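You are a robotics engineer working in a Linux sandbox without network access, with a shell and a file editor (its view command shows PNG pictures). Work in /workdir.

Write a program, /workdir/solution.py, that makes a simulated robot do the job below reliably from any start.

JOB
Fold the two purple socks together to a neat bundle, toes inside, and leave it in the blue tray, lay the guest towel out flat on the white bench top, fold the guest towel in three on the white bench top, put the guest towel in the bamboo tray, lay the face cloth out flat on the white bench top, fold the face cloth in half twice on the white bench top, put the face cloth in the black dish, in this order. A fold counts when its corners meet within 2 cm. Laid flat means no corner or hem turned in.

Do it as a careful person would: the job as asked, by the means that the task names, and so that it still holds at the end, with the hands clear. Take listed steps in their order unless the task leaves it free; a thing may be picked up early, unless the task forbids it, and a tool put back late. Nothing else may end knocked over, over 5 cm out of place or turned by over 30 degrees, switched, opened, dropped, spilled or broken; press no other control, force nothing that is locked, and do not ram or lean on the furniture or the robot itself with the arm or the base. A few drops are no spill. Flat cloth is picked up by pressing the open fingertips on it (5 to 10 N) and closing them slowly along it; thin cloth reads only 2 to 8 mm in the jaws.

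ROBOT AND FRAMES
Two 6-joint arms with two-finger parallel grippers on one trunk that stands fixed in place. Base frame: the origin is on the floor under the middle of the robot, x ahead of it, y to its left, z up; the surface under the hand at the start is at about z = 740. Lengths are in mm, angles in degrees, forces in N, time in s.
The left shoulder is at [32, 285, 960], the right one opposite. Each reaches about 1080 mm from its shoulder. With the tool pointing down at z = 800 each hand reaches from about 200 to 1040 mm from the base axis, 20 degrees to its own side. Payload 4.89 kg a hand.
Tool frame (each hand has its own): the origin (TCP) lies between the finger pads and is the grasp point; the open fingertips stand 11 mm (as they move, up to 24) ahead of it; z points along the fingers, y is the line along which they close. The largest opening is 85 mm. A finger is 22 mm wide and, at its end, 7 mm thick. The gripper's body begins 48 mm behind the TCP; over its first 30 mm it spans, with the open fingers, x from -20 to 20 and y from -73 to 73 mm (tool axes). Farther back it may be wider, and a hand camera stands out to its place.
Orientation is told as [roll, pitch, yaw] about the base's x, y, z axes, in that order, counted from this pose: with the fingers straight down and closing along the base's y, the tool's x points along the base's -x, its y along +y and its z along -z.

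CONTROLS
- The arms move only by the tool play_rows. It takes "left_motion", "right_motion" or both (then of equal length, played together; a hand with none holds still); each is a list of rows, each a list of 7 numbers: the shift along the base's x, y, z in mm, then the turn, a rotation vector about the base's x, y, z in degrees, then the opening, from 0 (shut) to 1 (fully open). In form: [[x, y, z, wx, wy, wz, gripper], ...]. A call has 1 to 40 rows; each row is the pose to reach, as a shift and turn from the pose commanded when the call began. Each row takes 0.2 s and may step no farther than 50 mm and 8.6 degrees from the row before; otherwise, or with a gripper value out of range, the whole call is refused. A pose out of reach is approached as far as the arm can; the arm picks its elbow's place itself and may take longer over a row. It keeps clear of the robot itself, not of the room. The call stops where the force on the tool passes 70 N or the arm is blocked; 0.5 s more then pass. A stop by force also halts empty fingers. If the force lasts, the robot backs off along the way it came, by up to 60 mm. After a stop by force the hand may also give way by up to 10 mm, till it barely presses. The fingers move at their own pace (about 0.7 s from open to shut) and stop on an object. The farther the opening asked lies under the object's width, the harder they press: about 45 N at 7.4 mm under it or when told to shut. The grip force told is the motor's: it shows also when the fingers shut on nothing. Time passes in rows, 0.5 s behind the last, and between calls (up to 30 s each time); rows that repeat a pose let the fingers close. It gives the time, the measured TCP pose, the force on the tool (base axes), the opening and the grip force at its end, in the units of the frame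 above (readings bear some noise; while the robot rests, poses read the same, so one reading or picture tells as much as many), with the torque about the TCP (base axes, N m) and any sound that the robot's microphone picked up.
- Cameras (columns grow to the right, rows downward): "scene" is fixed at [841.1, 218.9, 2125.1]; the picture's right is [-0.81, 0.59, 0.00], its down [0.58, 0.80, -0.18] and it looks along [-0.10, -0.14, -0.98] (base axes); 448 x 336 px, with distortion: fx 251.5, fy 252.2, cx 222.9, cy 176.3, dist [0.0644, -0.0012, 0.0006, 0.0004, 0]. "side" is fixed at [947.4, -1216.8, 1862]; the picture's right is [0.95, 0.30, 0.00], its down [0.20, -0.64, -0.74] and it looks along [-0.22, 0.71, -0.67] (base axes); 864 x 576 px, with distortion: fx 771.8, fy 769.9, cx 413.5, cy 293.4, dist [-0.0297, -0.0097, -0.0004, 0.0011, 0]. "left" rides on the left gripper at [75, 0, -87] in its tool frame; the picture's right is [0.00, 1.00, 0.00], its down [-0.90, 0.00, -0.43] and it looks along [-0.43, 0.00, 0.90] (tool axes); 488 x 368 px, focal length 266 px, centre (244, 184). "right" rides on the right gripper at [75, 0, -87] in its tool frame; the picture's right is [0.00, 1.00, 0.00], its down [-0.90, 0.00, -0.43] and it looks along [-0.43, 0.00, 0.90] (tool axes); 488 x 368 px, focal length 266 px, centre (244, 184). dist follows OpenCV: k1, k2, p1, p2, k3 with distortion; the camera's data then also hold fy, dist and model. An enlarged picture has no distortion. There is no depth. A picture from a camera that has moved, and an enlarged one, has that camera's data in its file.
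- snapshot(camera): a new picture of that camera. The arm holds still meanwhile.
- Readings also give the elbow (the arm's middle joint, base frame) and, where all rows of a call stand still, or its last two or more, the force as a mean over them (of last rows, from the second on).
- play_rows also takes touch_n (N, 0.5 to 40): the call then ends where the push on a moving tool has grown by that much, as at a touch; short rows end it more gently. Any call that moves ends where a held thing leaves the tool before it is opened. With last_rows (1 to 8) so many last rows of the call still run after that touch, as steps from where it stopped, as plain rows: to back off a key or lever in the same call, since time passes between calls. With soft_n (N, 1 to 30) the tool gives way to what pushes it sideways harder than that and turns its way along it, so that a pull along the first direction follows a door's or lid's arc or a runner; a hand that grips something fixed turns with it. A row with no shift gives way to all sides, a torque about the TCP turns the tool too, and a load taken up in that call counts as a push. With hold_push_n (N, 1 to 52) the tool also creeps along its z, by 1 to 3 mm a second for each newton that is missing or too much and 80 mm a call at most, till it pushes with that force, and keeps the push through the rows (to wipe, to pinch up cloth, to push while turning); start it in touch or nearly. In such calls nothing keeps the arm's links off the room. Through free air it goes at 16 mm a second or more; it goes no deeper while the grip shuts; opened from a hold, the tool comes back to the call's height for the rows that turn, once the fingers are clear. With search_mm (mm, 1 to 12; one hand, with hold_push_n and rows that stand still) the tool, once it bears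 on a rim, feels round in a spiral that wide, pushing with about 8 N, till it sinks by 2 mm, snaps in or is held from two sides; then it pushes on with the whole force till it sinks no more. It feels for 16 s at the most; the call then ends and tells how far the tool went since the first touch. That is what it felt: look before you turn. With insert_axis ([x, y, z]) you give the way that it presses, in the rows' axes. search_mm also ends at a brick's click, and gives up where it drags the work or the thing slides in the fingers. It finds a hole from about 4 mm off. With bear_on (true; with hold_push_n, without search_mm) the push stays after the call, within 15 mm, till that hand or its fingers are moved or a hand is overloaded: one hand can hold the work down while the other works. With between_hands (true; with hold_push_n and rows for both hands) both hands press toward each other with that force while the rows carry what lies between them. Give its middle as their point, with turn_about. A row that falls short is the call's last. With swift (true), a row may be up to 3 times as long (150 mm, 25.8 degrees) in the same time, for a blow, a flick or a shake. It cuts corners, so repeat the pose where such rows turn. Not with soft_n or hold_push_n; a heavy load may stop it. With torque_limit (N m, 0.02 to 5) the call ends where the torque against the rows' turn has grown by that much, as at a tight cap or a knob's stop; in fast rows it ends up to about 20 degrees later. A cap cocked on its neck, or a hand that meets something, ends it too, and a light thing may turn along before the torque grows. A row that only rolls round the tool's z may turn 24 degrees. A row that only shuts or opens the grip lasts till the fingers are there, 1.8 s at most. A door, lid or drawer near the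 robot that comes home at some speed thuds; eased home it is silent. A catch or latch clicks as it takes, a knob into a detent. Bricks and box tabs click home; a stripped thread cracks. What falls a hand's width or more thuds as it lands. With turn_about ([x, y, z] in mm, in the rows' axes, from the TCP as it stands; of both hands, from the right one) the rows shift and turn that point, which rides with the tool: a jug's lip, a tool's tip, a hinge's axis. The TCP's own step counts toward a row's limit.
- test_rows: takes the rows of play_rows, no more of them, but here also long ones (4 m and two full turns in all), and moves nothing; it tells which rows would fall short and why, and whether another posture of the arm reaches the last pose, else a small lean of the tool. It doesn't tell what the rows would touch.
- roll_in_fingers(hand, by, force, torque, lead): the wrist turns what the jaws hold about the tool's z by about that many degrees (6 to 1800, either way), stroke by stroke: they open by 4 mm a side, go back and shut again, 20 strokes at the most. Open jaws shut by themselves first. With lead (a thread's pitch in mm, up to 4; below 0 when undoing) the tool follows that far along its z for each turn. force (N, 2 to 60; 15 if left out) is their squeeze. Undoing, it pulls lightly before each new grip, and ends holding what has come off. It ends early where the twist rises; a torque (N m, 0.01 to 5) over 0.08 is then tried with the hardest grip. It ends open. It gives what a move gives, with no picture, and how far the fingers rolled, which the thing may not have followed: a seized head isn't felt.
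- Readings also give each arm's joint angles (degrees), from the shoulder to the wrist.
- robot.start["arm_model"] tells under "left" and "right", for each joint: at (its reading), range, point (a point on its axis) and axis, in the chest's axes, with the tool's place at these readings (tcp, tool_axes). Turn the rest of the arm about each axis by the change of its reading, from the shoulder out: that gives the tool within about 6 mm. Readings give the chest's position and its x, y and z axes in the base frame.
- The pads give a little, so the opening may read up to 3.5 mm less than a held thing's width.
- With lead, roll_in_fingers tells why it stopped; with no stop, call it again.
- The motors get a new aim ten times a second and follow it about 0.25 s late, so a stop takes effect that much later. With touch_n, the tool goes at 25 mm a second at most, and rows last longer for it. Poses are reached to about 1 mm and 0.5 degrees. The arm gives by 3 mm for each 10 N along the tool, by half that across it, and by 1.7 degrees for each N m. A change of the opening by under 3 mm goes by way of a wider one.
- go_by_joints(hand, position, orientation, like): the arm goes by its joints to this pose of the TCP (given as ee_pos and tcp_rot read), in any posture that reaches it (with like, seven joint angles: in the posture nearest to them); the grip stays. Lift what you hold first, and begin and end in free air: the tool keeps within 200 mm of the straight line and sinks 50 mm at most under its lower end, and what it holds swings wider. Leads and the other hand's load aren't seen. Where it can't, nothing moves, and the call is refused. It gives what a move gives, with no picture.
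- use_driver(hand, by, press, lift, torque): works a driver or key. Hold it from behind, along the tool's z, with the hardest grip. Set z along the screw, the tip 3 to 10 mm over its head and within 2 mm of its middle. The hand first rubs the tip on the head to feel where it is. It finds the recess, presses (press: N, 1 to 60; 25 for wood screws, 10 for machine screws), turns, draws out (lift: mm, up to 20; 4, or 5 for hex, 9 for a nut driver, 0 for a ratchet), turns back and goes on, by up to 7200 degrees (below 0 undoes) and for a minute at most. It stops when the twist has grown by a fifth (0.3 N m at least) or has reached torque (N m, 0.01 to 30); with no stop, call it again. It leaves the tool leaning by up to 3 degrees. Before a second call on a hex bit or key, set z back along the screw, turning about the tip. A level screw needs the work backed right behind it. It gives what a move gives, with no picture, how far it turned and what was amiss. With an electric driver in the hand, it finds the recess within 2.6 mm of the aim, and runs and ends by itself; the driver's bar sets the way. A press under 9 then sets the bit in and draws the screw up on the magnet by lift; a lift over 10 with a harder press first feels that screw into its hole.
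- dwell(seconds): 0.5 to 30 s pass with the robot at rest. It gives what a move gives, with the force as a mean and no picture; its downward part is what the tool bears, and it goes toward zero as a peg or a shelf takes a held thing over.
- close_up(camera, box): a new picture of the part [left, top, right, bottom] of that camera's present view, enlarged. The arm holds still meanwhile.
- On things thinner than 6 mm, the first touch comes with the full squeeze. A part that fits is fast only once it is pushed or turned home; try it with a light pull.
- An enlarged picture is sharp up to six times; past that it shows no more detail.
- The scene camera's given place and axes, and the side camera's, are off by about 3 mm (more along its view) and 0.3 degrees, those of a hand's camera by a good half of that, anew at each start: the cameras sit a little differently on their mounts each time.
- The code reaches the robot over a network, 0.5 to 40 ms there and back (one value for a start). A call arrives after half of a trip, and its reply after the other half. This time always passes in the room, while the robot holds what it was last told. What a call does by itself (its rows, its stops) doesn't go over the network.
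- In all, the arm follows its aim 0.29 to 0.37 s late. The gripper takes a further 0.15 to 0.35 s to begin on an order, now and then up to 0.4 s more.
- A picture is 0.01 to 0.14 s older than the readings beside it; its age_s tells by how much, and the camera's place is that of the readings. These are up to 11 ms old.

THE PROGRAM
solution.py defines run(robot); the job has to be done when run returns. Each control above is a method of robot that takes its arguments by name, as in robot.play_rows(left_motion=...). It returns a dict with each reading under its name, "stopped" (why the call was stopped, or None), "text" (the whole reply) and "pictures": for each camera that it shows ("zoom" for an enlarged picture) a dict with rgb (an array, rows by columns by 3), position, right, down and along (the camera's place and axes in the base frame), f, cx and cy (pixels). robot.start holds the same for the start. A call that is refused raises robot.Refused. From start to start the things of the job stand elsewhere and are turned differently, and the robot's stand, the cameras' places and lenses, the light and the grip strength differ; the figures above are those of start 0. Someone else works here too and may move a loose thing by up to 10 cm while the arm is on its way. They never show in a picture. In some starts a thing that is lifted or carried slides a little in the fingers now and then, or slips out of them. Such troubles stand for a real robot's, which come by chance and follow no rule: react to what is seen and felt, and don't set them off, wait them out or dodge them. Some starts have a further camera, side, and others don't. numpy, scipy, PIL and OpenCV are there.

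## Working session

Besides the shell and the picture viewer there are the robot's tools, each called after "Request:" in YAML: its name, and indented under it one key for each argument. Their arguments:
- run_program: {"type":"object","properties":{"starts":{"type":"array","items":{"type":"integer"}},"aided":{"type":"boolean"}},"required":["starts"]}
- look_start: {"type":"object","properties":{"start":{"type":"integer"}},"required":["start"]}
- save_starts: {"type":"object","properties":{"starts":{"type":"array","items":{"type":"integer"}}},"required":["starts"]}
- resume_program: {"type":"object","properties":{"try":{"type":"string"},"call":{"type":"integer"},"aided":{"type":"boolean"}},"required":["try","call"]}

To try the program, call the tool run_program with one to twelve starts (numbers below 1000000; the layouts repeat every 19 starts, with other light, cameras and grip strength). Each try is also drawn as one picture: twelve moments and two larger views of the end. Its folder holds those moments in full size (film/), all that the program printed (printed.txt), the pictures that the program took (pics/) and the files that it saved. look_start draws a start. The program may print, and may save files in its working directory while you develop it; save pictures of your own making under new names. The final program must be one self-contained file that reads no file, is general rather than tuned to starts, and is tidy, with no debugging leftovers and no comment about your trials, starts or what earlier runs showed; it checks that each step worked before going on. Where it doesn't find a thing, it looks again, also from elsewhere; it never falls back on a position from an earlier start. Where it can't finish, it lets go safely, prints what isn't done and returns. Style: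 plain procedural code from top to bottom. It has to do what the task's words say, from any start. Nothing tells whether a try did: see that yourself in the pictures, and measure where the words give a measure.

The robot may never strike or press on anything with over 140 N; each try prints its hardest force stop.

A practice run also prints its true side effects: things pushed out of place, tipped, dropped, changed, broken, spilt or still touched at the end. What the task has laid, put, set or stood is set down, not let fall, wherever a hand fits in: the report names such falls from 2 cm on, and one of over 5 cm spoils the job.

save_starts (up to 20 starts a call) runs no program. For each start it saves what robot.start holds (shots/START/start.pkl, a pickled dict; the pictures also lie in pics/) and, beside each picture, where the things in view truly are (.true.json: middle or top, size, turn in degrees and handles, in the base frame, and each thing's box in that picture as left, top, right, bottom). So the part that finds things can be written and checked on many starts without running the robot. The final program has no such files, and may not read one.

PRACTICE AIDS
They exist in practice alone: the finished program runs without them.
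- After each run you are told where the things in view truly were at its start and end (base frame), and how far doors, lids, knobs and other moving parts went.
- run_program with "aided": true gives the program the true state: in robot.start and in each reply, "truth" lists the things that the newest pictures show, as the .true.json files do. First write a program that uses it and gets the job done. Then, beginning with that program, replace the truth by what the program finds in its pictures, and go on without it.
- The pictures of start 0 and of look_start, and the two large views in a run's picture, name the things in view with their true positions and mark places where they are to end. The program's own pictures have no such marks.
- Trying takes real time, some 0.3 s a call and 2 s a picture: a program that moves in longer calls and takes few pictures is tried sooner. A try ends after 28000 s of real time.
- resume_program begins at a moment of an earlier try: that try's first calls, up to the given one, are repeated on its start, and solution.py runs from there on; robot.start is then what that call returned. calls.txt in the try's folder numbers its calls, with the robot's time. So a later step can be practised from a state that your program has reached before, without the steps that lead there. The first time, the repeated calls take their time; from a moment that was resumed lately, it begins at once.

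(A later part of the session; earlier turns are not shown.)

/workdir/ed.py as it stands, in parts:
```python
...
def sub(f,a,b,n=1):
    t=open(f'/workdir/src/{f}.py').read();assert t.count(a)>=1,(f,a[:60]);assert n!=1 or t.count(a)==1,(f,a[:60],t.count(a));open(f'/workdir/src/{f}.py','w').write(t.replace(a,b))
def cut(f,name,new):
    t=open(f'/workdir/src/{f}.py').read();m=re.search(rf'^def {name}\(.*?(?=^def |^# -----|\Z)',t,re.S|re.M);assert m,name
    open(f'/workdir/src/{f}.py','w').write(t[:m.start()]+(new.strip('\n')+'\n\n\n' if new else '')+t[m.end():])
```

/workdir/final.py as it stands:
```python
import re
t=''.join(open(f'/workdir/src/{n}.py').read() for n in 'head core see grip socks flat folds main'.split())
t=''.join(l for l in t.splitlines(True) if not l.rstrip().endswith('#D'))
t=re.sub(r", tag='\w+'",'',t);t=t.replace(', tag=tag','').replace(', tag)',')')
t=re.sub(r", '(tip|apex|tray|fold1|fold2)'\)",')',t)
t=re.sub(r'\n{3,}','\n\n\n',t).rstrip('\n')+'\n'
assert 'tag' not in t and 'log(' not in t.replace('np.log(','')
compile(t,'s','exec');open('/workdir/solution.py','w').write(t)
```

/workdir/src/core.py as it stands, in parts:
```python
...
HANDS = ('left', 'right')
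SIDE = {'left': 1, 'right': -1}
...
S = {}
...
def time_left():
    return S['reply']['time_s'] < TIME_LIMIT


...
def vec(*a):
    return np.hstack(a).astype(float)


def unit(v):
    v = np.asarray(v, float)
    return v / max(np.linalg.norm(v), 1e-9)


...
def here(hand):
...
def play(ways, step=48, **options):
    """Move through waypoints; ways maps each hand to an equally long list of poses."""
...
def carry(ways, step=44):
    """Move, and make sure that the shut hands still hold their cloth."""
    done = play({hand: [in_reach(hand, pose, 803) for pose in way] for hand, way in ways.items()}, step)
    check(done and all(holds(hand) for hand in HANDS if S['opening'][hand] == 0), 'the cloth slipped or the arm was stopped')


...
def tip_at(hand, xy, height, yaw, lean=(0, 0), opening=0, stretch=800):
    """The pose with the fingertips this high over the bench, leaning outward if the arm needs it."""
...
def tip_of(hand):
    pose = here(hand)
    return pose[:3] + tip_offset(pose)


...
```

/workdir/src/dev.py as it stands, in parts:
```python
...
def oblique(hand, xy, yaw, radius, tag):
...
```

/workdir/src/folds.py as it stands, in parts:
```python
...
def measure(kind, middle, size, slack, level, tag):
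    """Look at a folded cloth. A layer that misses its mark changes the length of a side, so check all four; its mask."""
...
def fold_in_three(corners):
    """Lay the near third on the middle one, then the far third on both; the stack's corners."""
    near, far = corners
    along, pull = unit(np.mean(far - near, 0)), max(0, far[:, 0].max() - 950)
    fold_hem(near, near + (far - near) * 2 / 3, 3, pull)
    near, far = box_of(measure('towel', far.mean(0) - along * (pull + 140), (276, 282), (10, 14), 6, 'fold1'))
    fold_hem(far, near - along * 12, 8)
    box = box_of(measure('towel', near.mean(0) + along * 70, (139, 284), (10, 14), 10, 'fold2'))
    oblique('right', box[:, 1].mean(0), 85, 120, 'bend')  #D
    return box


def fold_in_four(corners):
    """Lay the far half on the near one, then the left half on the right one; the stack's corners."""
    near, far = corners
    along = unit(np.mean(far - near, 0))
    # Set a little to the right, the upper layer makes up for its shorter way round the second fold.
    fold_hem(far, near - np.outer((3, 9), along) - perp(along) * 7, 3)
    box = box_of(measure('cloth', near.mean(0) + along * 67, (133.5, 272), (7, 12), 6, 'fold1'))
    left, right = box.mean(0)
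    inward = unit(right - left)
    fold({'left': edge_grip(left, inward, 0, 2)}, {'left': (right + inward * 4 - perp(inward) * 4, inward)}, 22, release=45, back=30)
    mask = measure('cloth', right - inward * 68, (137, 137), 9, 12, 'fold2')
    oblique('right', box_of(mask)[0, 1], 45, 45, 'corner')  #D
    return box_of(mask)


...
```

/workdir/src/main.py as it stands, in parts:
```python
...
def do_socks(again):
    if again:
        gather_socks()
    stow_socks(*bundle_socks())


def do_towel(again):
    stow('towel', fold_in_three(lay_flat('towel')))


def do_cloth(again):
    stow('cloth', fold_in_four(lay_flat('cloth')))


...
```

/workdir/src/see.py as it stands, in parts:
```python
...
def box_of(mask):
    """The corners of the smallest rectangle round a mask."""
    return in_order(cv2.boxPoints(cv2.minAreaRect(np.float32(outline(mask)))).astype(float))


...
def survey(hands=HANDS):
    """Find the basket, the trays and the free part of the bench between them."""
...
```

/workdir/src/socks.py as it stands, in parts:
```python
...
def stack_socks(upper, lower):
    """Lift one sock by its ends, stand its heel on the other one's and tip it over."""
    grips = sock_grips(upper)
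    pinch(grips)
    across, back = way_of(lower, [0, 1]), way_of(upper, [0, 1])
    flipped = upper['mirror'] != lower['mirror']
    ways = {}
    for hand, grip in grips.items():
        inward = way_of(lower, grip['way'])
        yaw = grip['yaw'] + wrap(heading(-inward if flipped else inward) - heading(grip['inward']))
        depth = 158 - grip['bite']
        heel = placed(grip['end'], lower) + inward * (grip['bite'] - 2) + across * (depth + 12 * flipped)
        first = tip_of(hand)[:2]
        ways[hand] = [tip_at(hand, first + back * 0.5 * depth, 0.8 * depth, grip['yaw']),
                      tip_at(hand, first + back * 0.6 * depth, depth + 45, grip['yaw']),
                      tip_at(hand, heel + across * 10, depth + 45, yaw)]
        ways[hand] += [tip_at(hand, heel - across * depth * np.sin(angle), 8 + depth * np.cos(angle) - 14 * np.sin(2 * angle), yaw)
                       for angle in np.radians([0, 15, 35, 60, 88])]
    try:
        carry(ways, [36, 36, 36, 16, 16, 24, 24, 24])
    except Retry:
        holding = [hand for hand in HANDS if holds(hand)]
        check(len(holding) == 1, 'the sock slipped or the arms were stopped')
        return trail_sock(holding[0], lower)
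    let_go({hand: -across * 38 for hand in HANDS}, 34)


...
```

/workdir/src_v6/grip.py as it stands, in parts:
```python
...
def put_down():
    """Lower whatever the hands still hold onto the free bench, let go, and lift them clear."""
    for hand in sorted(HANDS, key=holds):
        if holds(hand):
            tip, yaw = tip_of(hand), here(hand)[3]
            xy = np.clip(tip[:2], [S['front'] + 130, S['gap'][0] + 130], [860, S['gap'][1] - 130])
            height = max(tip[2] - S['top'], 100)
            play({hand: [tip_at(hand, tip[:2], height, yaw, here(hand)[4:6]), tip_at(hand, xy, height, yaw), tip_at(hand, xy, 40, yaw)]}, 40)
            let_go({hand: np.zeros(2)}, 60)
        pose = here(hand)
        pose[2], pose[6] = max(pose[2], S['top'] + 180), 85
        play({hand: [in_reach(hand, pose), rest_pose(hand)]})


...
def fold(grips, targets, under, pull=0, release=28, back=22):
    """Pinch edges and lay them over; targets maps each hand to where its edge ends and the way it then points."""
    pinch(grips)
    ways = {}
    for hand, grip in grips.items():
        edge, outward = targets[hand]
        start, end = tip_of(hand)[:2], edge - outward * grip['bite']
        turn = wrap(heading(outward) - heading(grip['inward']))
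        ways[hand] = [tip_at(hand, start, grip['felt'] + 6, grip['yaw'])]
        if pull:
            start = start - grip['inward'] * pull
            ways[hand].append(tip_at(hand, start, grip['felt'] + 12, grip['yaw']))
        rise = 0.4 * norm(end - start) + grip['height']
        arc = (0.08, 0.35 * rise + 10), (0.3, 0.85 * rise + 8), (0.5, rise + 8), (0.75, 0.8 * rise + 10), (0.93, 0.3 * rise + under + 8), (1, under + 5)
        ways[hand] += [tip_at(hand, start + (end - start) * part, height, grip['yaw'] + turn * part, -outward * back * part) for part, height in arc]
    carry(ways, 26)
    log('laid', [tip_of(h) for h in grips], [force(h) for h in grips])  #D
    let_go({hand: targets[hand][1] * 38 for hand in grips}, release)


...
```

```bash
cd /workdir && sed -n 860,1291p solution.py
```

```text
    """Fold the feet or the legs over toward the other end, this far from the heel; the mask after that."""
    direction, landing = way_of(pair, limb), way_of(pair, [-np.sign(limb[0]), 0])
    mirror = np.outer(landing, direction) - np.outer(perp(landing), perp(direction))
    for _ in range(6):
        crease = placed(HEEL, pair) + direction * length
        flap = reach_of(mask, crease - direction * 30, direction) - 30
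        check(flap > -25, 'the socks have moved')
        if flap < 45:
            return mask
        hand, before = hand_for(crease + direction * flap), points_of(mask).mean(0)
        grip, turn = end_grip(mask, crease + direction * flap, direction)
        try:
            if turn > most_turn:
                pull_socks(mask, landing)
            else:
                edge = crease + mirror @ (grip['edge'] - crease) - landing * 0.6 * under
                fold({hand: grip}, {hand: (edge, mirror @ -grip['inward'])}, under, release=40)
        except Retry as trouble:
            put_down()
        mask = look('sock', hand)
        check(mask is not None, 'the socks are not on the bench')
        if turn > most_turn:
            pair['middle'] = pair['middle'] + points_of(mask).mean(0) - before
    raise Retry('the socks do not stay folded')


def bundle_socks():
    """Fold the toes onto the heels, then the legs over them; the bundle's mask and the way it runs."""
    mask, pair = pair_socks()
    mask = fold_socks_at(mask, pair, FOOT, 74, 16, 60)
    return fold_socks_at(mask, pair, LEG, 68, 28, 15), way_of(pair, [1, 0])


def check_bundle(mask):
    check(size_of(box_of(mask)).max() < 200 and mask.sum() < 25000, 'the bundle has come apart')


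def stow_socks(mask, along):
    """Carry the bundle by its middle into the blue tray; where it slips or lands amiss, take it up again."""
    for _ in range(4):
        check_bundle(mask)
        survey(['left'])
        middle, tray = points_of(mask).mean(0), S['blue tray']
        grip = dict(top_grip(middle, perp(along), -80, 68), height=40)
        goal, yaw, lean = tray['middle'] - [0, 8], tray['turn'] - 90, (0, 22)
        try:
            go_alone('left', grip_pose('left', grip, 150))
            pinch({'left': grip}, press=4, push=6)
            carry({'left': [tip_at('left', middle, 125, grip['yaw'], grip['lean']), tip_at('left', goal, 125, yaw, lean),
                            tip_at('left', goal, 45, yaw, lean)]}, [30, 36, 20])
            touch('left', 40, 2)
            let_go({'left': np.zeros(2)}, 80)
            survey(['left'])
            mask = look_over('sock', tray['middle'], vec(130, 130), 25)
        except Retry as trouble:
            put_down()
            mask = look_over('sock', points_of(search('sock')).mean(0), vec(150, 150), 20)
        if share_in(mask, 'blue tray') > 0.93:
            return check_bundle(mask)
    raise Retry('the socks are not in the blue tray')


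def gather_socks():
    """Bring any sock that has left the free bench back onto it."""
    for _ in range(3):
        mask = search('sock')
        if not strayed(mask):
            return
        hand = take_heap('sock', mask)
        carry({hand: [lift(hand, 300)]})
        put_down()


# ---------------------------------------------------------------- laying a cloth out flat

def draw_out(hand, kind, short):
    """Lift the cloth till it hangs free, then draw its lower part along the bench; that part's mask and the hand's height."""
    side, front, y, other = SIDE[hand], S['front'], S['middle'][1], OTHER[hand]
    high = norm(SIZES[kind]) * (0.8 if short else 0.985)
    low = max(high - 370, 80)
    lean = vec(10, -side * 25)
    start, end = vec(front + 80, y - side * 140), vec(front + 320, y + side * 205)
    carry({hand: [lift(hand, 0.75 * high), tip_at(hand, start, high, 0, lean), tip_at(hand, start, high + 1, 0, lean)],
           other: [rest_pose(other)] * 3})
    carry({hand: [tip_at(hand, start + (end - start) * 0.12, high, 0, lean), tip_at(hand, start + (end - start) * 0.9, low + 15, 0, lean),
                  tip_at(hand, end, low, 0, lean)],
           other: [rest_pose(other), rest_pose(other), look_pose(other, vec(front + 190, y - side * 30), 330)]}, [20, 34, 48])
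    mask = mask_of(see(other, vec(front + 190, y - side * 10), 200, 3), kind)
    check(mask is not None, 'the cloth is not on the bench')
    return mask, low


def hand_over(hand):
    """The other hand has taken the cloth: this one lets go."""
    shift = vec(-30, -60 * SIDE[hand])
    poses = {h: tip_at(h, tip_of(h)[:2] + shift, 100, here(h)[3], here(h)[4:6]) for h in HANDS}
    carry({h: [poses[h]] for h in HANDS})
    let_go({hand: np.zeros(2)}, 70)
    return OTHER[hand]


def next_corner(corners, held):
    """Among the corners of the trailed face cloth, one whose hem runs straight to the hand; or None."""
    fitting = [c for c in corners if 250 < c['length'] < 310 and c['angle'] < 100 and c['flaw'] < 2.8
               and 0.3 < c['inward'] @ unit(held - c['at']) < 0.95]
    return min(fitting, key=lambda c: c['flaw'], default=None)


def take_two_corners(hand, kind, short):
    """Pass the cloth from hand to hand by its lowest corner till it hangs its full length, then get both ends of a short hem."""
    diagonal = norm(SIZES[kind])
    for passes in range(8):
        mask, height = draw_out(hand, kind, short)
        held, other = tip_of(hand)[:2], OTHER[hand]
        corners = [dict(c, length=norm(c['at'] - held) + height - 20) for c in corners_of(mask)
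                   if norm(c['at'] - held) > 95 and corner_grip(other, c)]
        check(corners, 'no corner shows')
        length = max(c['length'] for c in corners)
        if length > diagonal - 36 - 4 * max(0, passes - 2):
            break
        tip = max((c for c in corners if c['length'] > length - 110), key=lambda c: c['length'] - 25 * c['flaw'])
        pinch({other: corner_grip(other, tip)})
        hand, short = hand_over(hand), False
    else:
        raise Retry('no corner came to hand')
    tip = max((c for c in corners if c['length'] > length - 45), key=lambda c: c['length'] - 8 * c['flaw'])
    span = min(tip['length'], diagonal) - 72
    if kind == 'cloth':
        corner = next_corner(corners, held)
        if corner:
            return pinch({other: corner_grip(other, corner, -90 * SIDE[other])})
        # Held off its corner, a square hangs with one of the two free corners below the other.
        line = outline(mask)
        index = min(((tip['index'] + k) % len(line) for k in (-75, 75)), key=lambda i: line[i][0] - SIDE[other] * line[i][1])
        tip, span = {'at': line[index], 'inward': inward_at(line, index, 20)}, span - 45
    grip = corner_grip(other, tip)
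    check(grip, 'no room for the hand')
    pinch({other: grip})
    spread(kind, span)
    take_neighbour(hand, kind)


def stretch(most):
    """Pull the hands apart till the cloth between them is taut; the distance between the grips."""
    ways = {hand: [here(hand) + vec(0, SIDE[hand] * most / 2, 0, 0, 0, 0, 0)] for hand in HANDS}
    taut = not play(ways, step=4, touch_n=2)
    span = norm(tip_of('left') - tip_of('right'))
    check(all(holds(hand) for hand in HANDS), 'the cloth slipped')
    return span


def hold_apart(x, span, height, yaw, back=0, stretch=800):
    """Poses of both hands, either side of the middle of the free bench."""
    return {hand: tip_at(hand, vec(x, S['middle'][1] + SIDE[hand] * span / 2), height, yaw * SIDE[hand], (-back, -15 * SIDE[hand]), 0, stretch)
            for hand in HANDS}


def carry_apart(poses, step=40):
    carry({hand: [pose[hand] for pose in poses] for hand in HANDS}, step)


def spread(kind, span):
    """The hands hold opposite corners: let the other two hang, and trail them on the bench."""
    front, drop = S['front'], 0.8 * SIZES[kind][0]
    carry({hand: [tip_at(hand, tip_of(hand)[:2], max(tip_of(hand)[2] - S['top'], 150), here(hand)[3], here(hand)[4:6]),
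                  hold_apart(front + 60, span, drop + 60, 0)[hand]] for hand in HANDS})
    low = 95 if span > np.ptp(S['gap']) - 60 else 50
    carry_apart([hold_apart(front + x, span, height, 0) for x, height in ((60, drop + 30), (190, drop - 70), (310, low))], 32)


def corners_near(hand, kind, xy, radius):
    """Look round a point with the free hand; the corners there that it can pinch."""
    play({hand: [look_pose(hand, xy + [0, SIDE[hand] * 30], 300)]})
    mask = mask_of(see(hand, xy, radius, 3), kind)
    check(mask is not None, 'the cloth is not on the bench')
    return [corner for corner in corners_of(mask) if corner_grip(hand, corner)]


def take_neighbour(keeper, kind):
    """One hand keeps its corner of the spread cloth, the other takes the next corner along the short hem."""
    hand, held = OTHER[keeper], tip_of(keeper)[:2]
    spot = vec(held[0] - 20, S['middle'][1] + SIDE[hand] * 130)
    carry({hand: [tip_at(hand, spot, 90, 0), tip_at(hand, spot, 25, 0)]})
    let_go({hand: np.zeros(2)}, 50)
    corners = [c for c in corners_near(hand, kind, held + [-150, SIDE[hand] * 170], 190)
               if 110 < norm(c['at'] - held) < SIZES[kind][0] + 5 and c['at'][0] < held[0] - 50]
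    check(corners, 'the next corner does not show')
    corner = min(corners, key=lambda c: c['at'][0] + 8 * c['flaw'])
    pinch({hand: corner_grip(hand, corner, -90 * SIDE[hand])})


def lay_down(kind):
    """The hands hold the ends of a short hem: let the cloth hang, then draw it onto the bench."""
    wide, long = SIZES[kind]
    front, length = S['front'], long - 24
    span = min(norm(tip_of('left') - tip_of('right')), 200)
    yaw = 140 if kind == 'towel' else -45
    carry({hand: [tip_at(hand, tip_of(hand)[:2] - [15, 0], 130, here(hand)[3], (0, -15 * SIDE[hand])),
                  hold_apart(front + 90, span, long + 15, yaw)[hand]] for hand in HANDS})
    span = stretch(wide - span) - 6
    end = front + length + (32 if kind == 'towel' else 58)
    way = [(front - 35, length + 40, 0), (front - 35, length - 50, 0), (front + 60, length - 100, 0), (end - 110, 55, 10), (end - 25, 18, 20), (end, 6, 20)]
    carry_apart([hold_apart(x, span, height, yaw, back, 803) for x, height, back in way], [36, 30, 30, 36, 26, 14])
    let_go({hand: unit([1, SIDE[hand]]) * 38 for hand in HANDS})


def flat_corners(mask, kind):
    """The four corners of a cloth that lies flat, square and clear on the free bench, or None."""
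    corners = sorted(corners_of(mask), key=lambda c: c['flaw'])[:4]
    if len(corners) < 4 or corners[3]['flaw'] > 2:
        return None
    ring = np.array([c['at'] for c in sorted(corners, key=lambda c: c['index'])])
    box = in_order(ring)
    wide, long = SIZES[kind]
    whole = mask.sum() > 0.96 * wide * long and np.sum(filled(ring) ^ mask) < 0.05 * mask.sum()
    sides = min(map(norm, box[1] - box[0])) > long - 13 and min(map(norm, box[:, 1] - box[:, 0])) > wide - 13
    square = abs(heading(np.mean(box[1] - box[0], 0))) < 10 and box[0, :, 0].max() < S['front'] + 125
    return box if whole and sides and square and all(on_free_bench(corner, 42) for corner in ring) else None


def hem_grip(hand, corner, toward_other, kind):
    """A pinch at the end of a hem that will not be twisted when the hem is held taut."""
    turn = wrap(heading(toward_other) + 90 * SIDE[hand])
    return corner_grip(hand, corner, turn + SIDE[hand] * (90 if kind == 'towel' else -90))


def best_hem(mask, kind):
    """The handiest of the short hems that lie straight, as the corner for each hand; or None."""
    line, wide = outline(mask), SIZES[kind][0]
    corners = [c for c in corners_of(mask) if c['flaw'] < 2.2 and c['at'][0] < 965]
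    hems = []
    for a in corners:
        for b in corners:
            length, run = norm(a['at'] - b['at']), (b['index'] - a['index']) % len(line)
            if wide - 30 < length < wide + 20 and run < 1.06 * length:
                hems += [dict(zip(HANDS, ends)) for ends in ((a, b), (b, a)) if ends[0]['at'][1] - ends[1]['at'][1] > -70
                         and all(corner_grip(hand, corner) for hand, corner in zip(HANDS, ends))]

    def cost(hem):
        apart = hem['left']['at'][1] - hem['right']['at'][1]
        return sum(c['flaw'] + norm(c['at'] - S['shoulder'][hand][:2]) / 300 for hand, c in hem.items()) - apart / 60 + 3 * (apart < 130)

    return min(hems, key=cost, default=None)


def take_hem(hem, kind):
    """Pinch both corners of a hem. If it runs away from the robot, its near end is first swung aside."""
    grips = {hand: hem_grip(hand, hem[hand], hem[OTHER[hand]]['at'] - hem[hand]['at'], kind) for hand in HANDS}
    if hem['left']['at'][1] - hem['right']['at'][1] > 130:
        return pinch(grips)
    first, second = sorted(HANDS, key=lambda hand: hem[hand]['at'][0])
    far, side = hem[second]['at'], SIDE[first]
    pinch({first: grips[first]})
    start, aside = tip_of(first)[:2], far + [-80, side * 185]
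    aside = vec(min(aside[0], 880), np.clip(aside[1], S['gap'][0] - 40, S['gap'][1] + 40))
    yaw = grips[first]['yaw'] + wrap(heading(far - aside) - heading(far - start))
    yaw = side * np.clip(side * yaw, -170, 135)
    carry({first: [tip_at(first, start + unit(far - start) * 50, 90, grips[first]['yaw']), tip_at(first, aside, 90, yaw, (0, -20 * side))]}, 30)
    corners = [c for c in corners_near(second, kind, far, 150) if norm(c['at'] - far) < 110]
    check(corners, 'the next corner does not show')
    corner = min(corners, key=lambda c: norm(c['at'] - far) + 5 * c['flaw'])
    pinch({second: hem_grip(second, corner, aside - corner['at'], kind)})


def take_corner(mask, kind):
    """Pinch the clearest corner, else a fold; the hand that holds it."""
    corners = [c for c in corners_of(mask) if c['at'][0] < 935 and corner_grip(hand_for(c['at']), c)]
    if not corners:
        return take_heap(kind, mask)
    corner = min(corners, key=lambda c: c['flaw'] + 3 * times_tried(c['at']))
    S['tried'].append(corner['at'])
    hand = hand_for(corner['at'])
    pinch({hand: corner_grip(hand, corner)})
    return hand


def put_back(mask):
    """Return the face cloth to the basket, if it has come out with the towel."""
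    hand = take_heap('cloth', mask, 'right')
    spot = np.minimum(S['basket']['middle'], 860)
    carry({hand: [lift(hand, 380), tip_at(hand, spot, 380, 0), tip_at(hand, spot, 50, 0)]})
    let_go({hand: np.zeros(2)}, 60)


def lay_flat(kind):
    """Open a cloth out and lay it on the free bench, as often as it takes; its corners."""
    while time_left():
        mask = look(kind)
        stray = mask_of(S['view'], 'cloth') if kind == 'towel' else None
        if stray is not None:
            put_back(stray)
            continue
        hem = None
        if mask is not None:
            corners = flat_corners(mask, kind)
            if corners is not None:
                S['hem passes'] = 0
                return corners
            if S['hem passes'] < 4 and mask.sum() > 0.4 * np.prod(SIZES[kind]):
                hem = best_hem(mask, kind)
        S['hem passes'] = S['hem passes'] + 1 if hem else 0
        if hem:
            take_hem(hem, kind)
        elif mask is None:
            take_two_corners(take_heap(kind, search(kind)), kind, True)
        else:
            take_two_corners(take_corner(mask, kind), kind, False)
        lay_down(kind)
    raise Retry('it does not lie flat')


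# ---------------------------------------------------------------- folding and stowing

def fold_hem(ends, marks, under, pull=0):
    """Both hands take a hem next to its ends, the left one first, and lay these on the marks."""
    along, onto = unit(ends[1] - ends[0]), unit(marks[1] - marks[0])
    sign = np.sign(perp(along) @ np.mean(marks - ends, 0))
    half = norm(ends[1] - ends[0]) / 2 - 20
    grips = {hand: edge_grip(ends.mean(0) - SIDE[hand] * half * along, sign * perp(along), -90 * SIDE[hand]) for hand in HANDS}
    targets = {hand: (marks.mean(0) - SIDE[hand] * (half - 1) * onto - sign * perp(along) * pull, sign * perp(onto)) for hand in HANDS}
    fold(grips, targets, under, pull)


def measure(kind, middle, size, slack, level):
    """Look at a folded cloth. A layer that misses its mark changes the length of a side, so check all four; its mask."""
    mask = look_over(kind, middle, vec(size) / 2 + 35, level)
    spans = spans_of(mask)
    check(np.all(np.abs(spans.T - size) < slack) and mask.sum() > 0.85 * np.prod(size_of(box_of(mask))), 'the corners do not meet')
    check(stray_edges(S['view'], mask, kind) < 15, 'a hem is turned back or falls short')
    return mask


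def fold_in_three(corners):
    """Lay the near third on the middle one, then the far third on both; the stack's corners."""
    near, far = corners
    along, pull = unit(np.mean(far - near, 0)), max(0, far[:, 0].max() - 950)
    fold_hem(near, near + (far - near) * 2 / 3, 3, pull)
    near, far = box_of(measure('towel', far.mean(0) - along * (pull + 140), (276, 282), (10, 14), 6))
    fold_hem(far, near - along * 12, 8)
    box = box_of(measure('towel', near.mean(0) + along * 70, (139, 284), (10, 14), 10))
    return box


def fold_in_four(corners):
    """Lay the far half on the near one, then the left half on the right one; the stack's corners."""
    near, far = corners
    along = unit(np.mean(far - near, 0))
    # Set a little to the right, the upper layer makes up for its shorter way round the second fold.
    fold_hem(far, near - np.outer((3, 9), along) - perp(along) * 7, 3)
    box = box_of(measure('cloth', near.mean(0) + along * 67, (133.5, 272), (7, 12), 6))
    left, right = box.mean(0)
    inward = unit(right - left)
    fold({'left': edge_grip(left, inward, 0, 2)}, {'left': (right + inward * 4 - perp(inward) * 4, inward)}, 22, release=45, back=30)
    mask = measure('cloth', right - inward * 68, (137, 137), 9, 12)
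    return box_of(mask)


def line_up(grips, spot, along):
    """Both hands move the folded towel to a spot before its tray; then the right one lets go."""
    spots, yaw = {'left': spot, 'right': spot - along * norm(tip_of('left') - tip_of('right'))}, nearest_yaw(along, 0)
    carry({hand: [tip_at(hand, tip_of(hand)[:2], 32, grips[hand]['yaw']), tip_at(hand, spots[hand], 32, yaw), tip_at(hand, spots[hand], 14, yaw)]
           for hand in HANDS}, 22)
    let_go({'right': -along * 30}, 46)


def stow(kind, box):
    """Draw a folded stack by its left end over the rim into its tray. It stays low, so that its layers keep their places."""
    name = TRAYS[kind]
    layers, opening, depth, high, size = {'towel': (3, 46, 104, 76, (139, 284)), 'cloth': (4, 40, 60, 47, (137, 137))}[kind]
    survey(['left'])
    ends = dict(zip(HANDS, box.mean(0)))
    grips = {hand: edge_grip(ends[hand], unit(ends[OTHER[hand]] - ends[hand]), 0, layers, opening)
             for hand in (HANDS if kind == 'towel' else ['left'])}
    # The stack trails toward the robot, so aim a little beyond the tray's middle.
    middle, along = S[name]['middle'] + [6, 0], toward(S[name]['turn'] + 90)
    entry, goal = middle - along * (BOXES[name][1] / 2 + 70), middle + along * depth
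    pinch(grips)
    if 'right' in grips:
        line_up(grips, entry - along * 25, along)
    yaw, lean = nearest_yaw(along, 0), along * 24
    way = [(tip_of('left')[:2], high / 2, here('left')[3], lean * 0.3), (entry, high, yaw, lean), (goal - along * 58, high, yaw, lean),
           (goal, 27, yaw, lean * (goal[1] > 450))]
    carry({'left': [tip_at('left', *point) for point in way]}, [20, 26, 26, 14])
    let_go({'left': along * 5}, 55, 25)
    survey(['left'])
    mask = measure(kind, middle, size, 12, 17)
    check(share_in(mask, name) > 0.97, 'it is not in the ' + name)


# ---------------------------------------------------------------- the job

def do_socks(again):
    if again:
        gather_socks()
    stow_socks(*bundle_socks())


def do_towel(again):
    stow('towel', fold_in_three(lay_flat('towel')))


def do_cloth(again):
    stow('cloth', fold_in_four(lay_flat('cloth')))


def finish(step):
    """Repeat a step of the job till it has worked; else what stood in its way."""
    trouble = None
    for _ in range(30):
        try:
            survey()
            return step(trouble is not None)
        except (Retry, S['robot'].Refused) as error:
            trouble = str(error)
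            print('Trying again:', trouble)
            put_down()
        if not time_left():
            break
    return trouble


def run(robot):
    begin(robot)
    steps = [('the socks bundled in the blue tray', do_socks), ('the guest towel folded in the bamboo tray', do_towel),
             ('the face cloth folded in the black dish', do_cloth)]
    for done, (name, step) in enumerate(steps):
        trouble = finish(step)
        if trouble:
            print('Not done:', ', '.join(name for name, _ in steps[done:]), '-', trouble)
            return
    play({hand: [rest_pose(hand)] for hand in HANDS})
    print('Done.')
```

```bash
cd /workdir && cat ed.py && grep -n "#D" src/{core,see,grip,socks,flat,folds,main}.py | cut -c1-200 && grep -n "cells" src/*.py *.py | head; grep -n "as trouble" src/*.py; cat d6.py; cat src/main.py
```

```text
import re
def sub(f,a,b,n=1):
    t=open(f'/workdir/src/{f}.py').read();assert t.count(a)>=1,(f,a[:60]);assert n!=1 or t.count(a)==1,(f,a[:60],t.count(a));open(f'/workdir/src/{f}.py','w').write(t.replace(a,b))
def cut(f,name,new):
    t=open(f'/workdir/src/{f}.py').read();m=re.search(rf'^def {name}\(.*?(?=^def |^# -----|\Z)',t,re.S|re.M);assert m,name
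    open(f'/workdir/src/{f}.py','w').write(t[:m.start()]+(new.strip('\n')+'\n\n\n' if new else '')+t[m.end():])
src/core.py:1:import time  #D
src/core.py:85:    if reply.get('truth'): S['truth'] = reply['truth']  #D
src/core.py:156:            if not options.get('touch_n') or 'as much as' not in reply['stopped']: log('   STOP', reply['stopped'])  #D
src/core.py:216:    S['t0'] = time.time()  #D
src/see.py:37:    if reply.get('truth'): S['truth'] = reply['truth']  #D
src/see.py:38:    keep_picture(tag, dict(picture, white=S['white'].get(hand, np.zeros(3))))  #D
src/see.py:331:                log(name, fit)  #D
src/see.py:344:    log('front', S['front'], 'gap', S['gap'])  #D
src/grip.py:69:        log('touch', hand, tip, force(hand)[2], 'felt', grip['felt'], 'lean', now[4:6])  #D
src/grip.py:80:    for h in grips: log('PINCH', h, 'f', force(h)[2], 'w', width(h), S['reply'][h + '_grasp_force'])  #D
src/grip.py:154:    log('laid', [tip_of(h) for h in grips], [force(h) for h in grips])  #D
src/socks.py:113:        log('socks', first, second, mask.sum(), outside[mask].max(), np.sum(mask & (outside > 6)))  #D
src/socks.py:118:            log('effort', effort(first, second), effort(second, first))  #D
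src/socks.py:149:        log('fold', hand, crease + direction * flap, flap, 'turn', turn)  #D
src/socks.py:157:            log('RETRY', trouble)  #D
src/socks.py:174:    log('bundle', size_of(box_of(mask)), mask.sum())  #D
src/socks.py:192:            log('in tray', tip_of('left'), force('left'))  #D
src/socks.py:197:            log('RETRY', trouble)  #D
src/socks.py:200:        log('share', share_in(mask, 'blue tray') * 100)  #D
src/flat.py:46:        log('length', length)  #D
src/flat.py:59:            log('NEXT', corner)  #D
src/flat.py:77:    log('stretch', taut, span, force('left'), force('right'), width('left'), width('right'))  #D
src/flat.py:97:    log('spread', span, force('left'), force('right'))  #D
src/flat.py:118:    log('apex', held, corners)  #D
src/flat.py:136:    log('laid', tip_of('left'), tip_of('right'), here('left'), force('left'), force('right'))  #D
src/flat.py:148:    log('quad', box, np.linalg.norm(ring - np.roll(ring, 1, 0), axis=1), 100 * mask.sum() / wide / long, 100 * np.sum(filled(ring) ^ mask) / mask.sum(), corners[3]['flaw'])  #D
src/flat.py:182:    log('HEM', hem)  #D
src/flat.py:195:    log('second', far, corners)  #D
src/flat.py:208:    log('corner', corner)  #D
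src/flat.py:234:                log('FLAT')  #D
src/folds.py:17:    log('BOX', tag, box_of(mask), spans, 100 * mask.sum() / np.prod(size_of(box_of(mask))), np.all(np.abs(spans.T - size) < slack), 'edges', stray_edges(S['view'], mask, kind))  #D
src/folds.py:18:    if S['fail'] == kind + ' ' + tag: S['fail'] = None; raise Retry('TEST')  #D
src/folds.py:19:    if S['lax']: return mask  #D
src/folds.py:33:    oblique('right', box[:, 1].mean(0), 85, 120, 'bend')  #D
src/folds.py:48:    oblique('right', box_of(mask)[0, 1], 45, 45, 'corner')  #D
src/folds.py:78:    log('in tray', tip_of('left'), force('left'))  #D
src/folds.py:82:    log('share', share_in(mask, name) * 100, share_in(mask, name, -6) * 100, box_of(mask).mean(1) - middle, S[name])  #D
src/folds.py:83:    oblique('left', *((box_of(mask)[0, 1], 45, 45, 'dcorner') if kind == 'cloth' else (box_of(mask)[:, 1].mean(0), 85, 120, 'tend')))  #D
src/folds.py:84:    if S['lax']: return  #D
src/main.py:27:            log('RETRY', trouble)  #D
src/main.py:36:    variant()  #D
src/main.py:41:        log('STEP', name, trouble)  #D
src/see.py:80:def cells(points):
an5.py:26:            i2=np.zeros_like(inner);i2[g['cells'](P[np.abs(t-139)>18])]=1;inner=i2
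solution.py:301:def cells(points):
src/socks.py:156:        except Retry as trouble:
src/socks.py:196:        except Retry as trouble:
from mock import *
import sys,inspect
def local(fn):
    f=[f for f in inspect.stack() if f.function==fn]
    return f[0].frame.f_locals if f else None
def make(mode):
    n={}
    def count(k):n[k]=n.get(k,0)+1;return n[k]
    def scene(g,w):
        P=g['placed'];o=[(rect(780,-420,150,100),25,COL['towel']),(rect(880,-350,60,160),25,COL['cloth'])];SK=COL['sock']
        A={'middle':np.array([670,0.]),'turn':100,'mirror':1};B={'middle':np.array([900,-20.]),'turn':80,'mirror':1}
        if mode&1:A={'middle':np.array([700,0.]),'turn':-75,'mirror':1};B={'middle':np.array([900,-20.]),'turn':-105,'mirror':-1}
        if 'survey' in w:return o
        if 'gather_socks' in w:
            return o+([(rect(716,440,100,200),20,SK)] if count('g')<3 else [(rect(716,40,100,200),20,SK)])
        if 'pair_socks' in w:
            k=(count('s')+1)//2-(mode&2)//2
            if k==0:return o+[(P(g['SOCK'],A),2,SK),(rect(860,40,90,170,30),2,SK)]
            return o+([(P(g['SOCK'],A),2,SK),(P(g['SOCK'],B),2,SK)] if k==1 else [(P(g['SOCK'],B if mode&1 else A),2,SK)])
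        if 'fold_socks_at' in w:
            f=local('fold_socks_at');pr=f['pair']
            if f['turn']>f['most_turn']:return o+[(P([(-80,20),(-30,-19),(22,-19),(159,-80),(193,-10),(30,72),(-40,73)] if f['under']>20 else g['SOCK'],pr)+f['landing']*40,5,SK)]
            return o+[(P([(-80,20),(-30,-19),(22,-19),(159,-80),(193,-10),(30,72),(-40,73)] if f['under']<20 else [(-70,20),(-30,-30),(50,-30),(60,50),(-40,73)],pr),5,SK)]
        if 'stow_socks' in w:
            if mode&2 and count('t')==1:return o+[(rect(716,440,120,120),20,SK)]
            if mode&2 and n['t']==2:return o+[(rect(716,440,120,260),20,SK)]
            return o+[(rect(716,530,120,120),20,SK)]
        t=g['tip_of']
        if 'lay_flat' in w and 'search' not in w:
            f=local('lay_flat');kind=f['kind'];W,L=g['SIZES'][kind];c=COL[kind]
            if 'draw_out' in w:
                d=local('draw_out');h=d['hand'];p=t(h)[:2];u=np.array([-.58,-.81*g['SIDE'][h]]);v=np.array([-u[1],u[0]]);d=(180 if d['short'] else np.hypot(W,L)-(t(h)[2]-740)+20)
                return o+[(np.array([p,p+u*(d-80)+v*80,p+u*d,p+u*(d-80)-v*80]),3,c)]
            if 'take_hem' in w:
                d=local('take_hem');p=d['far'];q=d['aside'];u=(q-p)/np.linalg.norm(q-p);v=np.array([-u[1],u[0]]);v=v*np.sign(-v[0])
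                return o+[(np.array([p,p+u*100,p+u*100+v*100,p+v*100]),3,c)]
            if 'take_neighbour' in w:
                h=[h for h in('left','right') if g['holds'](h)][0];p=t(h)[:2];s=g['SIDE'][h]
                return o+[(np.array([p,p+[-150,-s*140],p+[0,-s*300]]),3,c)]
            if local('look') and 'see' not in w:count(kind)
            a=n[kind]-(mode&2)//2*(kind=='towel')
            x0=612 if kind=='towel' else 640
            if a==0:return o+[(rect(800,60,150,100),5,COL['cloth'])]
            if a==1:return o
            if a==2 and mode&2:return o+[(rect(800,60,150,100,20),5,c)]
            if a==2 or a==3 and mode&2:return o+[(rect(800,10,L*.9 if kind=='towel' else L,W,90 if mode&1 else -80),2,c)] if kind=='towel' else o+[(np.array([[640,-130],[910,-110],[890,80],[700,60],[630,0]])*[1,1-2*(mode&1)],2,c)]
            if a==3 or a==4 and mode&2:
                r=rect(x0+L/2,10,L,W);return o+[(np.vstack([r[0],r[1]-[60,0],r[1]+[0,60],r[2:]]),2,c)]
            return o+[(rect(x0+L/2,10,L,W),2,c)]
        if 'measure' in w:
            f=local('measure');k=f['kind']
            return o+[({('towel','fold1'):rect(810,10,280,280),('towel','fold2'):rect(740,10,140,280),('cloth','fold1'):rect(708,10,135,270),('cloth','fold2'):rect(708,-57,135,135),
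                ('towel','tray'):rect(940,435,140,280),('cloth','tray'):rect(708,313,135,135)}[k,f['tag']],8,COL[k])]
        return o
    return scene
for m in map(int,sys.argv[2:]):
    print('mode',m);dry(m,make(m));t=open('/tmp/dry/log.txt').read();print(t[:int(sys.argv[1])]+''.join(l[:200]+'\n' for l in t.split('\n') if any(k in l for k in('RETRY','FLAT','STEP','BOX','DRAG','HEM','share'))))
# ---------------------------------------------------------------- the job

def do_socks(again):
    if again:
        gather_socks()
    stow_socks(*bundle_socks())


def do_towel(again):
    stow('towel', fold_in_three(lay_flat('towel')))


def do_cloth(again):
    stow('cloth', fold_in_four(lay_flat('cloth')))


def finish(step):
    """Repeat a step of the job till it has worked; else what stood in its way."""
    trouble = None
    for _ in range(30):
        try:
            survey()
            return step(trouble is not None)
        except (Retry, S['robot'].Refused) as error:
            trouble = str(error)
            print('Trying again:', trouble)
            log('RETRY', trouble)  #D
            put_down()
        if not time_left():
            break
    return trouble


def run(robot):
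    begin(robot)
    variant()  #D
    steps = [('the socks bundled in the blue tray', do_socks), ('the guest towel folded in the bamboo tray', do_towel),
             ('the face cloth folded in the black dish', do_cloth)]
    for done, (name, step) in enumerate(steps):
        trouble = finish(step)
        log('STEP', name, trouble)  #D
        if trouble:
            print('Not done:', ', '.join(name for name, _ in steps[done:]), '-', trouble)
            return
    play({hand: [rest_pose(hand)] for hand in HANDS})
    print('Done.')
```

```bash
cd /workdir && cp -r src src_v7 && cat > /tmp/e.py <<'EOF'
import sys; sys.path.insert(0,'/workdir')
from ed import *
cut('see','cells','')
sub('flat',"    taut = not play(ways, step=4, touch_n=2)\n","    play(ways, step=4, touch_n=2)\n")
sub('flat',"log('stretch', taut, span","log('stretch', span")
t=open('/workdir/src/socks.py').read().replace("except Retry as trouble:\n            log('RETRY', trouble)  #D","except Retry:\n            log('RETRY')  #D");open('/workdir/src/socks.py','w').write(t)
sub('folds',"""    box = box_of(measure('towel', near.mean(0) + along * 70, (139, 284), (10, 14), 10, 'fold2'))
    oblique('right', box[:, 1].mean(0), 85, 120, 'bend')  #D
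    return box
""","""    return box_of(measure('towel', near.mean(0) + along * 70, (139, 284), (10, 14), 10, 'fold2'))
""")
sub('folds',"""    mask = measure('cloth', right - inward * 68, (137, 137), 9, 12, 'fold2')
    oblique('right', box_of(mask)[0, 1], 45, 45, 'corner')  #D
    return box_of(mask)
""","""    return box_of(measure('cloth', right - inward * 68, (137, 137), 9, 12, 'fold2'))
""")
sub('main',"def do_socks(again):\n    if again:","def do_socks():\n    if S['trouble']:")
sub('main',"def do_towel(again)","def do_towel()")
sub('main',"def do_cloth(again)","def do_cloth()")
cut('main','finish','''
def finish(step):
    """Repeat a step of the job till it has worked; whether it has."""
    S['trouble'] = None
    for _ in range(30):
        try:
            survey()
            step()
            return True
        except (Retry, S['robot'].Refused) as error:
            S['trouble'] = str(error)
            print('Trying again:', error)
            log('RETRY', error)  #D
            put_down()
        if not time_left():
            break
    return False
''')
sub('main',"""        trouble = finish(step)
        log('STEP', name, trouble)  #D
        if trouble:
            print('Not done:', ', '.join(name for name, _ in steps[done:]), '-', trouble)
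            return
""","""        if not finish(step):
            print('Not done:', ', '.join(name for name, _ in steps[done:]), '-', S['trouble'])
            return
        log('STEP', name)  #D
""")
sub('grip',"""            play({hand: [tip_at(hand, tip[:2], height, yaw, here(hand)[4:6]), tip_at(hand, xy, height, yaw), tip_at(hand, xy, 40, yaw)]}, 40)
""","""            way = [tip_at(hand, tip[:2], height, yaw, here(hand)[4:6]), tip_at(hand, xy, height, yaw), tip_at(hand, xy, 40, yaw)]
            play({hand: way}, 40)
""")
sub('grip',"""        arc = (0.08, 0.35 * rise + 10), (0.3, 0.85 * rise + 8), (0.5, rise + 8), (0.75, 0.8 * rise + 10), (0.93, 0.3 * rise + under + 8), (1, under + 5)
        ways[hand] += [tip_at(hand, start + (end - start) * part, height, grip['yaw'] + turn * part, -outward * back * part) for part, height in arc]
""","""        arc = [(0.08, 0.35 * rise + 10), (0.3, 0.85 * rise + 8), (0.5, rise + 8), (0.75, 0.8 * rise + 10),
               (0.93, 0.3 * rise + under + 8), (1, under + 5)]
        ways[hand] += [tip_at(hand, start + (end - start) * part, height, grip['yaw'] + turn * part, -outward * back * part)
                       for part, height in arc]
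""")
sub('flat',"""    return {hand: tip_at(hand, vec(x, S['middle'][1] + SIDE[hand] * span / 2), height, yaw * SIDE[hand], (-back, -15 * SIDE[hand]), 0, stretch)
            for hand in HANDS}
""","""    return {hand: tip_at(hand, vec(x, S['middle'][1] + side * span / 2), height, yaw * side, (-back, -15 * side), 0, stretch)
            for hand, side in SIDE.items()}
""")
sub('flat',"""    way = [(front - 35, length + 40, 0), (front - 35, length - 50, 0), (front + 60, length - 100, 0), (end - 110, 55, 10), (end - 25, 18, 20), (end, 6, 20)]
""","""    way = [(front - 35, length + 40, 0), (front - 35, length - 50, 0), (front + 60, length - 100, 0), (end - 110, 55, 10),
           (end - 25, 18, 20), (end, 6, 20)]
""")
sub('flat',"""    carry({first: [tip_at(first, start + unit(far - start) * 50, 90, grips[first]['yaw']), tip_at(first, aside, 90, yaw, (0, -20 * side))]}, 30)
""","""    way = [tip_at(first, start + unit(far - start) * 50, 90, grips[first]['yaw']), tip_at(first, aside, 90, yaw, (0, -20 * side))]
    carry({first: way}, 30)
""")
sub('folds',"""    carry({hand: [tip_at(hand, tip_of(hand)[:2], 32, grips[hand]['yaw']), tip_at(hand, spots[hand], 32, yaw), tip_at(hand, spots[hand], 14, yaw)]
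           for hand in HANDS}, 22)
""","""    carry({hand: [tip_at(hand, tip_of(hand)[:2], 32, grips[hand]['yaw']), tip_at(hand, spots[hand], 32, yaw),
                  tip_at(hand, spots[hand], 14, yaw)] for hand in HANDS}, 22)
""")
EOF
python /tmp/e.py && python final.py && awk 'length>140' solution.py; python -m pyflakes solution.py 2>&1 | head; cat mock.py | head -60; diff <(cd src_v7; cat head.py core.py see.py grip.py socks.py flat.py folds.py main.py) <(cd src; cat head.py core.py see.py grip.py socks.py flat.py folds.py main.py) | grep -c '^[<>]'
```

```text
python3.13: No module named pyflakes
"""dry run: ideal arms, rendered flat shapes; checks code, reach and clearance"""
import sys,os,numpy as np,cv2,pickle,kin
from scipy.spatial.transform import Rotation as Rot
class Refused(Exception):pass
class Mock:
    Refused=Refused
    def __init__(s,start,scene):
        s.start=pickle.load(open(f'/workdir/shots/{start}/start.pkl','rb'));s.scene=scene;s.t=0;s.bad={};s.calls=0
        s.p={h:np.array(s.start[h+'_ee_pos'],float) for h in('left','right')};s.R={h:kin.R0.copy() for h in s.p};s.o={h:1. for h in s.p}
        s.q={h:kin.ik(h,s.p[h],s.R[h])[0] for h in s.p};s.f={h:0 for h in s.p}
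    def reply(s,stopped=None,pics={}):
        r={'time_s':s.t,'stopped':stopped,'text':'','pictures':pics};s.calls+=1
        for h in s.p:
            q=s.q[h]
            r.update({h+'_ee_pos':s.p[h].tolist(),h+'_tcp_rot':Rot.from_matrix(s.R[h]@kin.R0).as_euler('xyz',degrees=True).tolist(),h+'_wrist_force':[0,0,s.f[h]],h+'_width':max(4,s.o[h]*85),h+'_grasp_force':40,h+'_joint angles':[q[0],q[1],0,q[2],q[3],q[4],q[5]]})
        return r
    def note(s,k,v):
        import traceback
        w='>'.join(f.name for f in traceback.extract_stack() if f.filename=='sol' and f.name not in('play','carry','run','carry_apart'))
        s.bad[(w,k)]=min(v,s.bad.get((w,k),1e9))
    def play_rows(s,left_motion=None,right_motion=None,touch_n=None,**o):
        M={h:np.array(m) for h,m in(('left',left_motion),('right',right_motion)) if m};n=len(next(iter(M.values())));assert n<=40
        p0=dict(s.p);R0=dict(s.R);k=3 if o.get('swift') else 1
        for h in M:s.f[h]=0
        for i in range(n):
            for h,m in M.items():
                p=p0[h]+m[i,:3];R=Rot.from_rotvec(m[i,3:6],degrees=True).as_matrix()@R0[h]
                assert np.linalg.norm(p-s.p[h])<=50*k and np.degrees(Rot.from_matrix(R@s.R[h].T).magnitude())<=8.6*k,'step'
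                s.p[h],s.R[h],s.o[h]=p,R,m[i,6];s.q[h],e=kin.ik(h,p,R,s.q[h],1)
                if e>2:s.note(h+' reach',-round(e))
                for c,a,b in kin.clear(h,s.q[h]):
                    if c<12 and not(a=='grip' and b in('basket','trays')):s.note(f'{h} {a} {b}',c)
            A,B=kin.body('left',s.q['left']),kin.body('right',s.q['right'])
            c,a,b=min((round(np.linalg.norm(u[0]-v[0])-u[1]-v[1]),a,b) for a,u in A.items() for b,v in B.items())
            if c<25:s.note(f'arms {a} {b}',c)
            s.t+=.2
            if touch_n and any(m[-1,2]<-3 and (s.p[h]+s.R[h][:,2]*22)[2]<746+s.o[h]*40*abs(s.R[h][2,1])+9*abs(s.R[h][2,0]) or (m[-1,2]<-3 and i==n-1) for h,m in M.items()):
                for h in M:s.f[h]=2.5
                s.t+=.5;return s.reply('touch as much as')
        s.t+=.5;return s.reply()
    def dwell(s,seconds):s.t+=seconds;return s.reply()
    def pic(s,camera,box=(0,0,488,368)):
        h=camera if camera in s.p else 'left';R=s.R[h];z=488/(box[2]-box[0])
        c={'position':s.p[h]+R@[75,0,-87],'right':R[:,1],'down':R@[-.903,0,-.43],'along':R@[-.43,0,.903],'f':266*z,'cx':(244-box[0])*z,'cy':(184-box[1])*z}
        im=np.full((368,488,3),(40,25,20),np.uint8)
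        import traceback
        where=[f.name for f in traceback.extract_stack() if f.filename=='sol']
        for poly,zz,col in s.scene(where):
            d=np.c_[poly,np.full(len(poly),740+zz)]-c['position'];dep=np.maximum(d@c['along'],30)
            uv=np.c_[c['cx']+c['f']*(d@c['right'])/dep,c['cy']+c['f']*(d@c['down'])/dep]-.5
            cv2.fillPoly(im,[np.int32(uv*16)],col,cv2.LINE_AA,4)
        return dict(c,rgb=im)
    def snapshot(s,camera):return s.reply(pics={camera:s.pic(camera)})
    def close_up(s,camera,box):return s.reply(pics={'zoom':s.pic(camera,box if camera in s.p else (0,0,488,368))})
def rect(x,y,a,b,t=0):
    u=np.array([np.cos(np.radians(t)),np.sin(np.radians(t))]);return np.array([x,y])+np.array([(-a,-b),(a,-b),(a,b),(-a,b)])/2@np.array([u,[-u[1],u[0]]])
COL={'sock':(120,60,150),'towel':(40,130,120),'cloth':(200,155,50)}
BASE=[(rect(583+178+355*i,-562+149+297*j,356,298),0,(200,200,200)) for i in range(2) for j in range(4)]+[(rect(800,-370,335,300,3),65,(110,85,65)),(rect(708,313,180,180),22,(40,40,42)),(rect(716,530,170,170,3),32,(60,110,190)),(rect(940,435,210,340,-2),26,(170,128,70))]
def dry(start,scene,pre=None):
    os.makedirs('/tmp/dry',exist_ok=True);os.chdir('/tmp/dry');os.system('rm -f *')
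78
```

```bash
cd /workdir && sed -n 60,80p mock.py && sed -e "s/\[k,f\['tag'\]\]/[k,'tray' if 'stow' in w else 'fold1' if max(f['size'])>200 and (k=='cloth' or min(f['size'])>200) else 'fold2']/" -e "s/;t=open('\/tmp\/dry\/log.txt').*$//" d6.py > d7.py && python final.py && (timeout 550 python d7.py 0 1 2>&1 | tail -40)
```

```text
    os.makedirs('/tmp/dry',exist_ok=True);os.chdir('/tmp/dry');os.system('rm -f *')
    g={};exec(compile(open('/workdir/solution.py').read(),'sol','exec'),g)
    m=Mock(start,lambda w:BASE+scene(g,w))
    if pre:pre(g)
    g['run'](m)
    for k,v in m.bad.items():print('  !',k,v)
    print('sim s',round(m.t),'calls',m.calls);return g
mode 1
Done.
sim s 507 calls 251
```

```bash
cd /workdir && (timeout 550 python d7.py 0 2 3 2>&1 | tail -40); python - <<'EOF'
import ast,re
t=open('/workdir/solution.py').read();tree=ast.parse(t)
names=[n.name for n in tree.body if isinstance(n,(ast.FunctionDef,ast.ClassDef))]
print([n for n in names if len(re.findall(r'\b'+n+r'\b',t))<2])
for f in ast.walk(tree):
    if isinstance(f,ast.FunctionDef):
        st={n.id for n in ast.walk(f) if isinstance(n,ast.Name) and isinstance(n.ctx,ast.Store)}|{a.arg for a in f.args.args}
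        ld={n.id for n in ast.walk(f) if isinstance(n,ast.Name) and isinstance(n.ctx,ast.Load)}
        if st-ld-{'_'}:print(f.name,st-ld)
print([ (c) for c in re.findall(r'^([A-Z_, ]+) =',t,re.M) for c in [c] if any(len(re.findall(r'\b'+x.strip()+r'\b',t))<2 for x in c.split(','))])
print(re.findall(r'#.*',t))
EOF
grep -n "as trouble" solution.py
```

```text
mode 2
Done.
sim s 696 calls 337
mode 3
Done.
sim s 710 calls 346
[]
[]
['# Hue range, least saturation and least brightness, after white balance on the bench top.', '# Outer size (along x, along y) and height of the rim.', '# A flat sock: the toe at the lower x, the heel at the higher y.', '# ---------------------------------------------------------------- geometry', '# ---------------------------------------------------------------- arms', '# A pose is [x, y, z, yaw, lean x, lean y, opening in mm]. The lean is the way', '# the fingers point off the vertical, in degrees.', '# ---------------------------------------------------------------- pictures', '# ---------------------------------------------------------------- looking', '# ---------------------------------------------------------------- gripping cloth', '# ---------------------------------------------------------------- the socks', '# ---------------------------------------------------------------- laying a cloth out flat', '# Held off its corner, a square hangs with one of the two free corners below the other.', '# ---------------------------------------------------------------- folding and stowing', '# Set a little to the right, the upper layer makes up for its shorter way round the second fold.', "# The stack trails toward the robot, so aim a little beyond the tray's middle.", '# ---------------------------------------------------------------- the job']
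```

```bash
cd /workdir && cp solution.py v/final_a.py && md5sum solution.py
```

```text
b70455dc85e6e4135b3497cc04e2f5dd  solution.py
```

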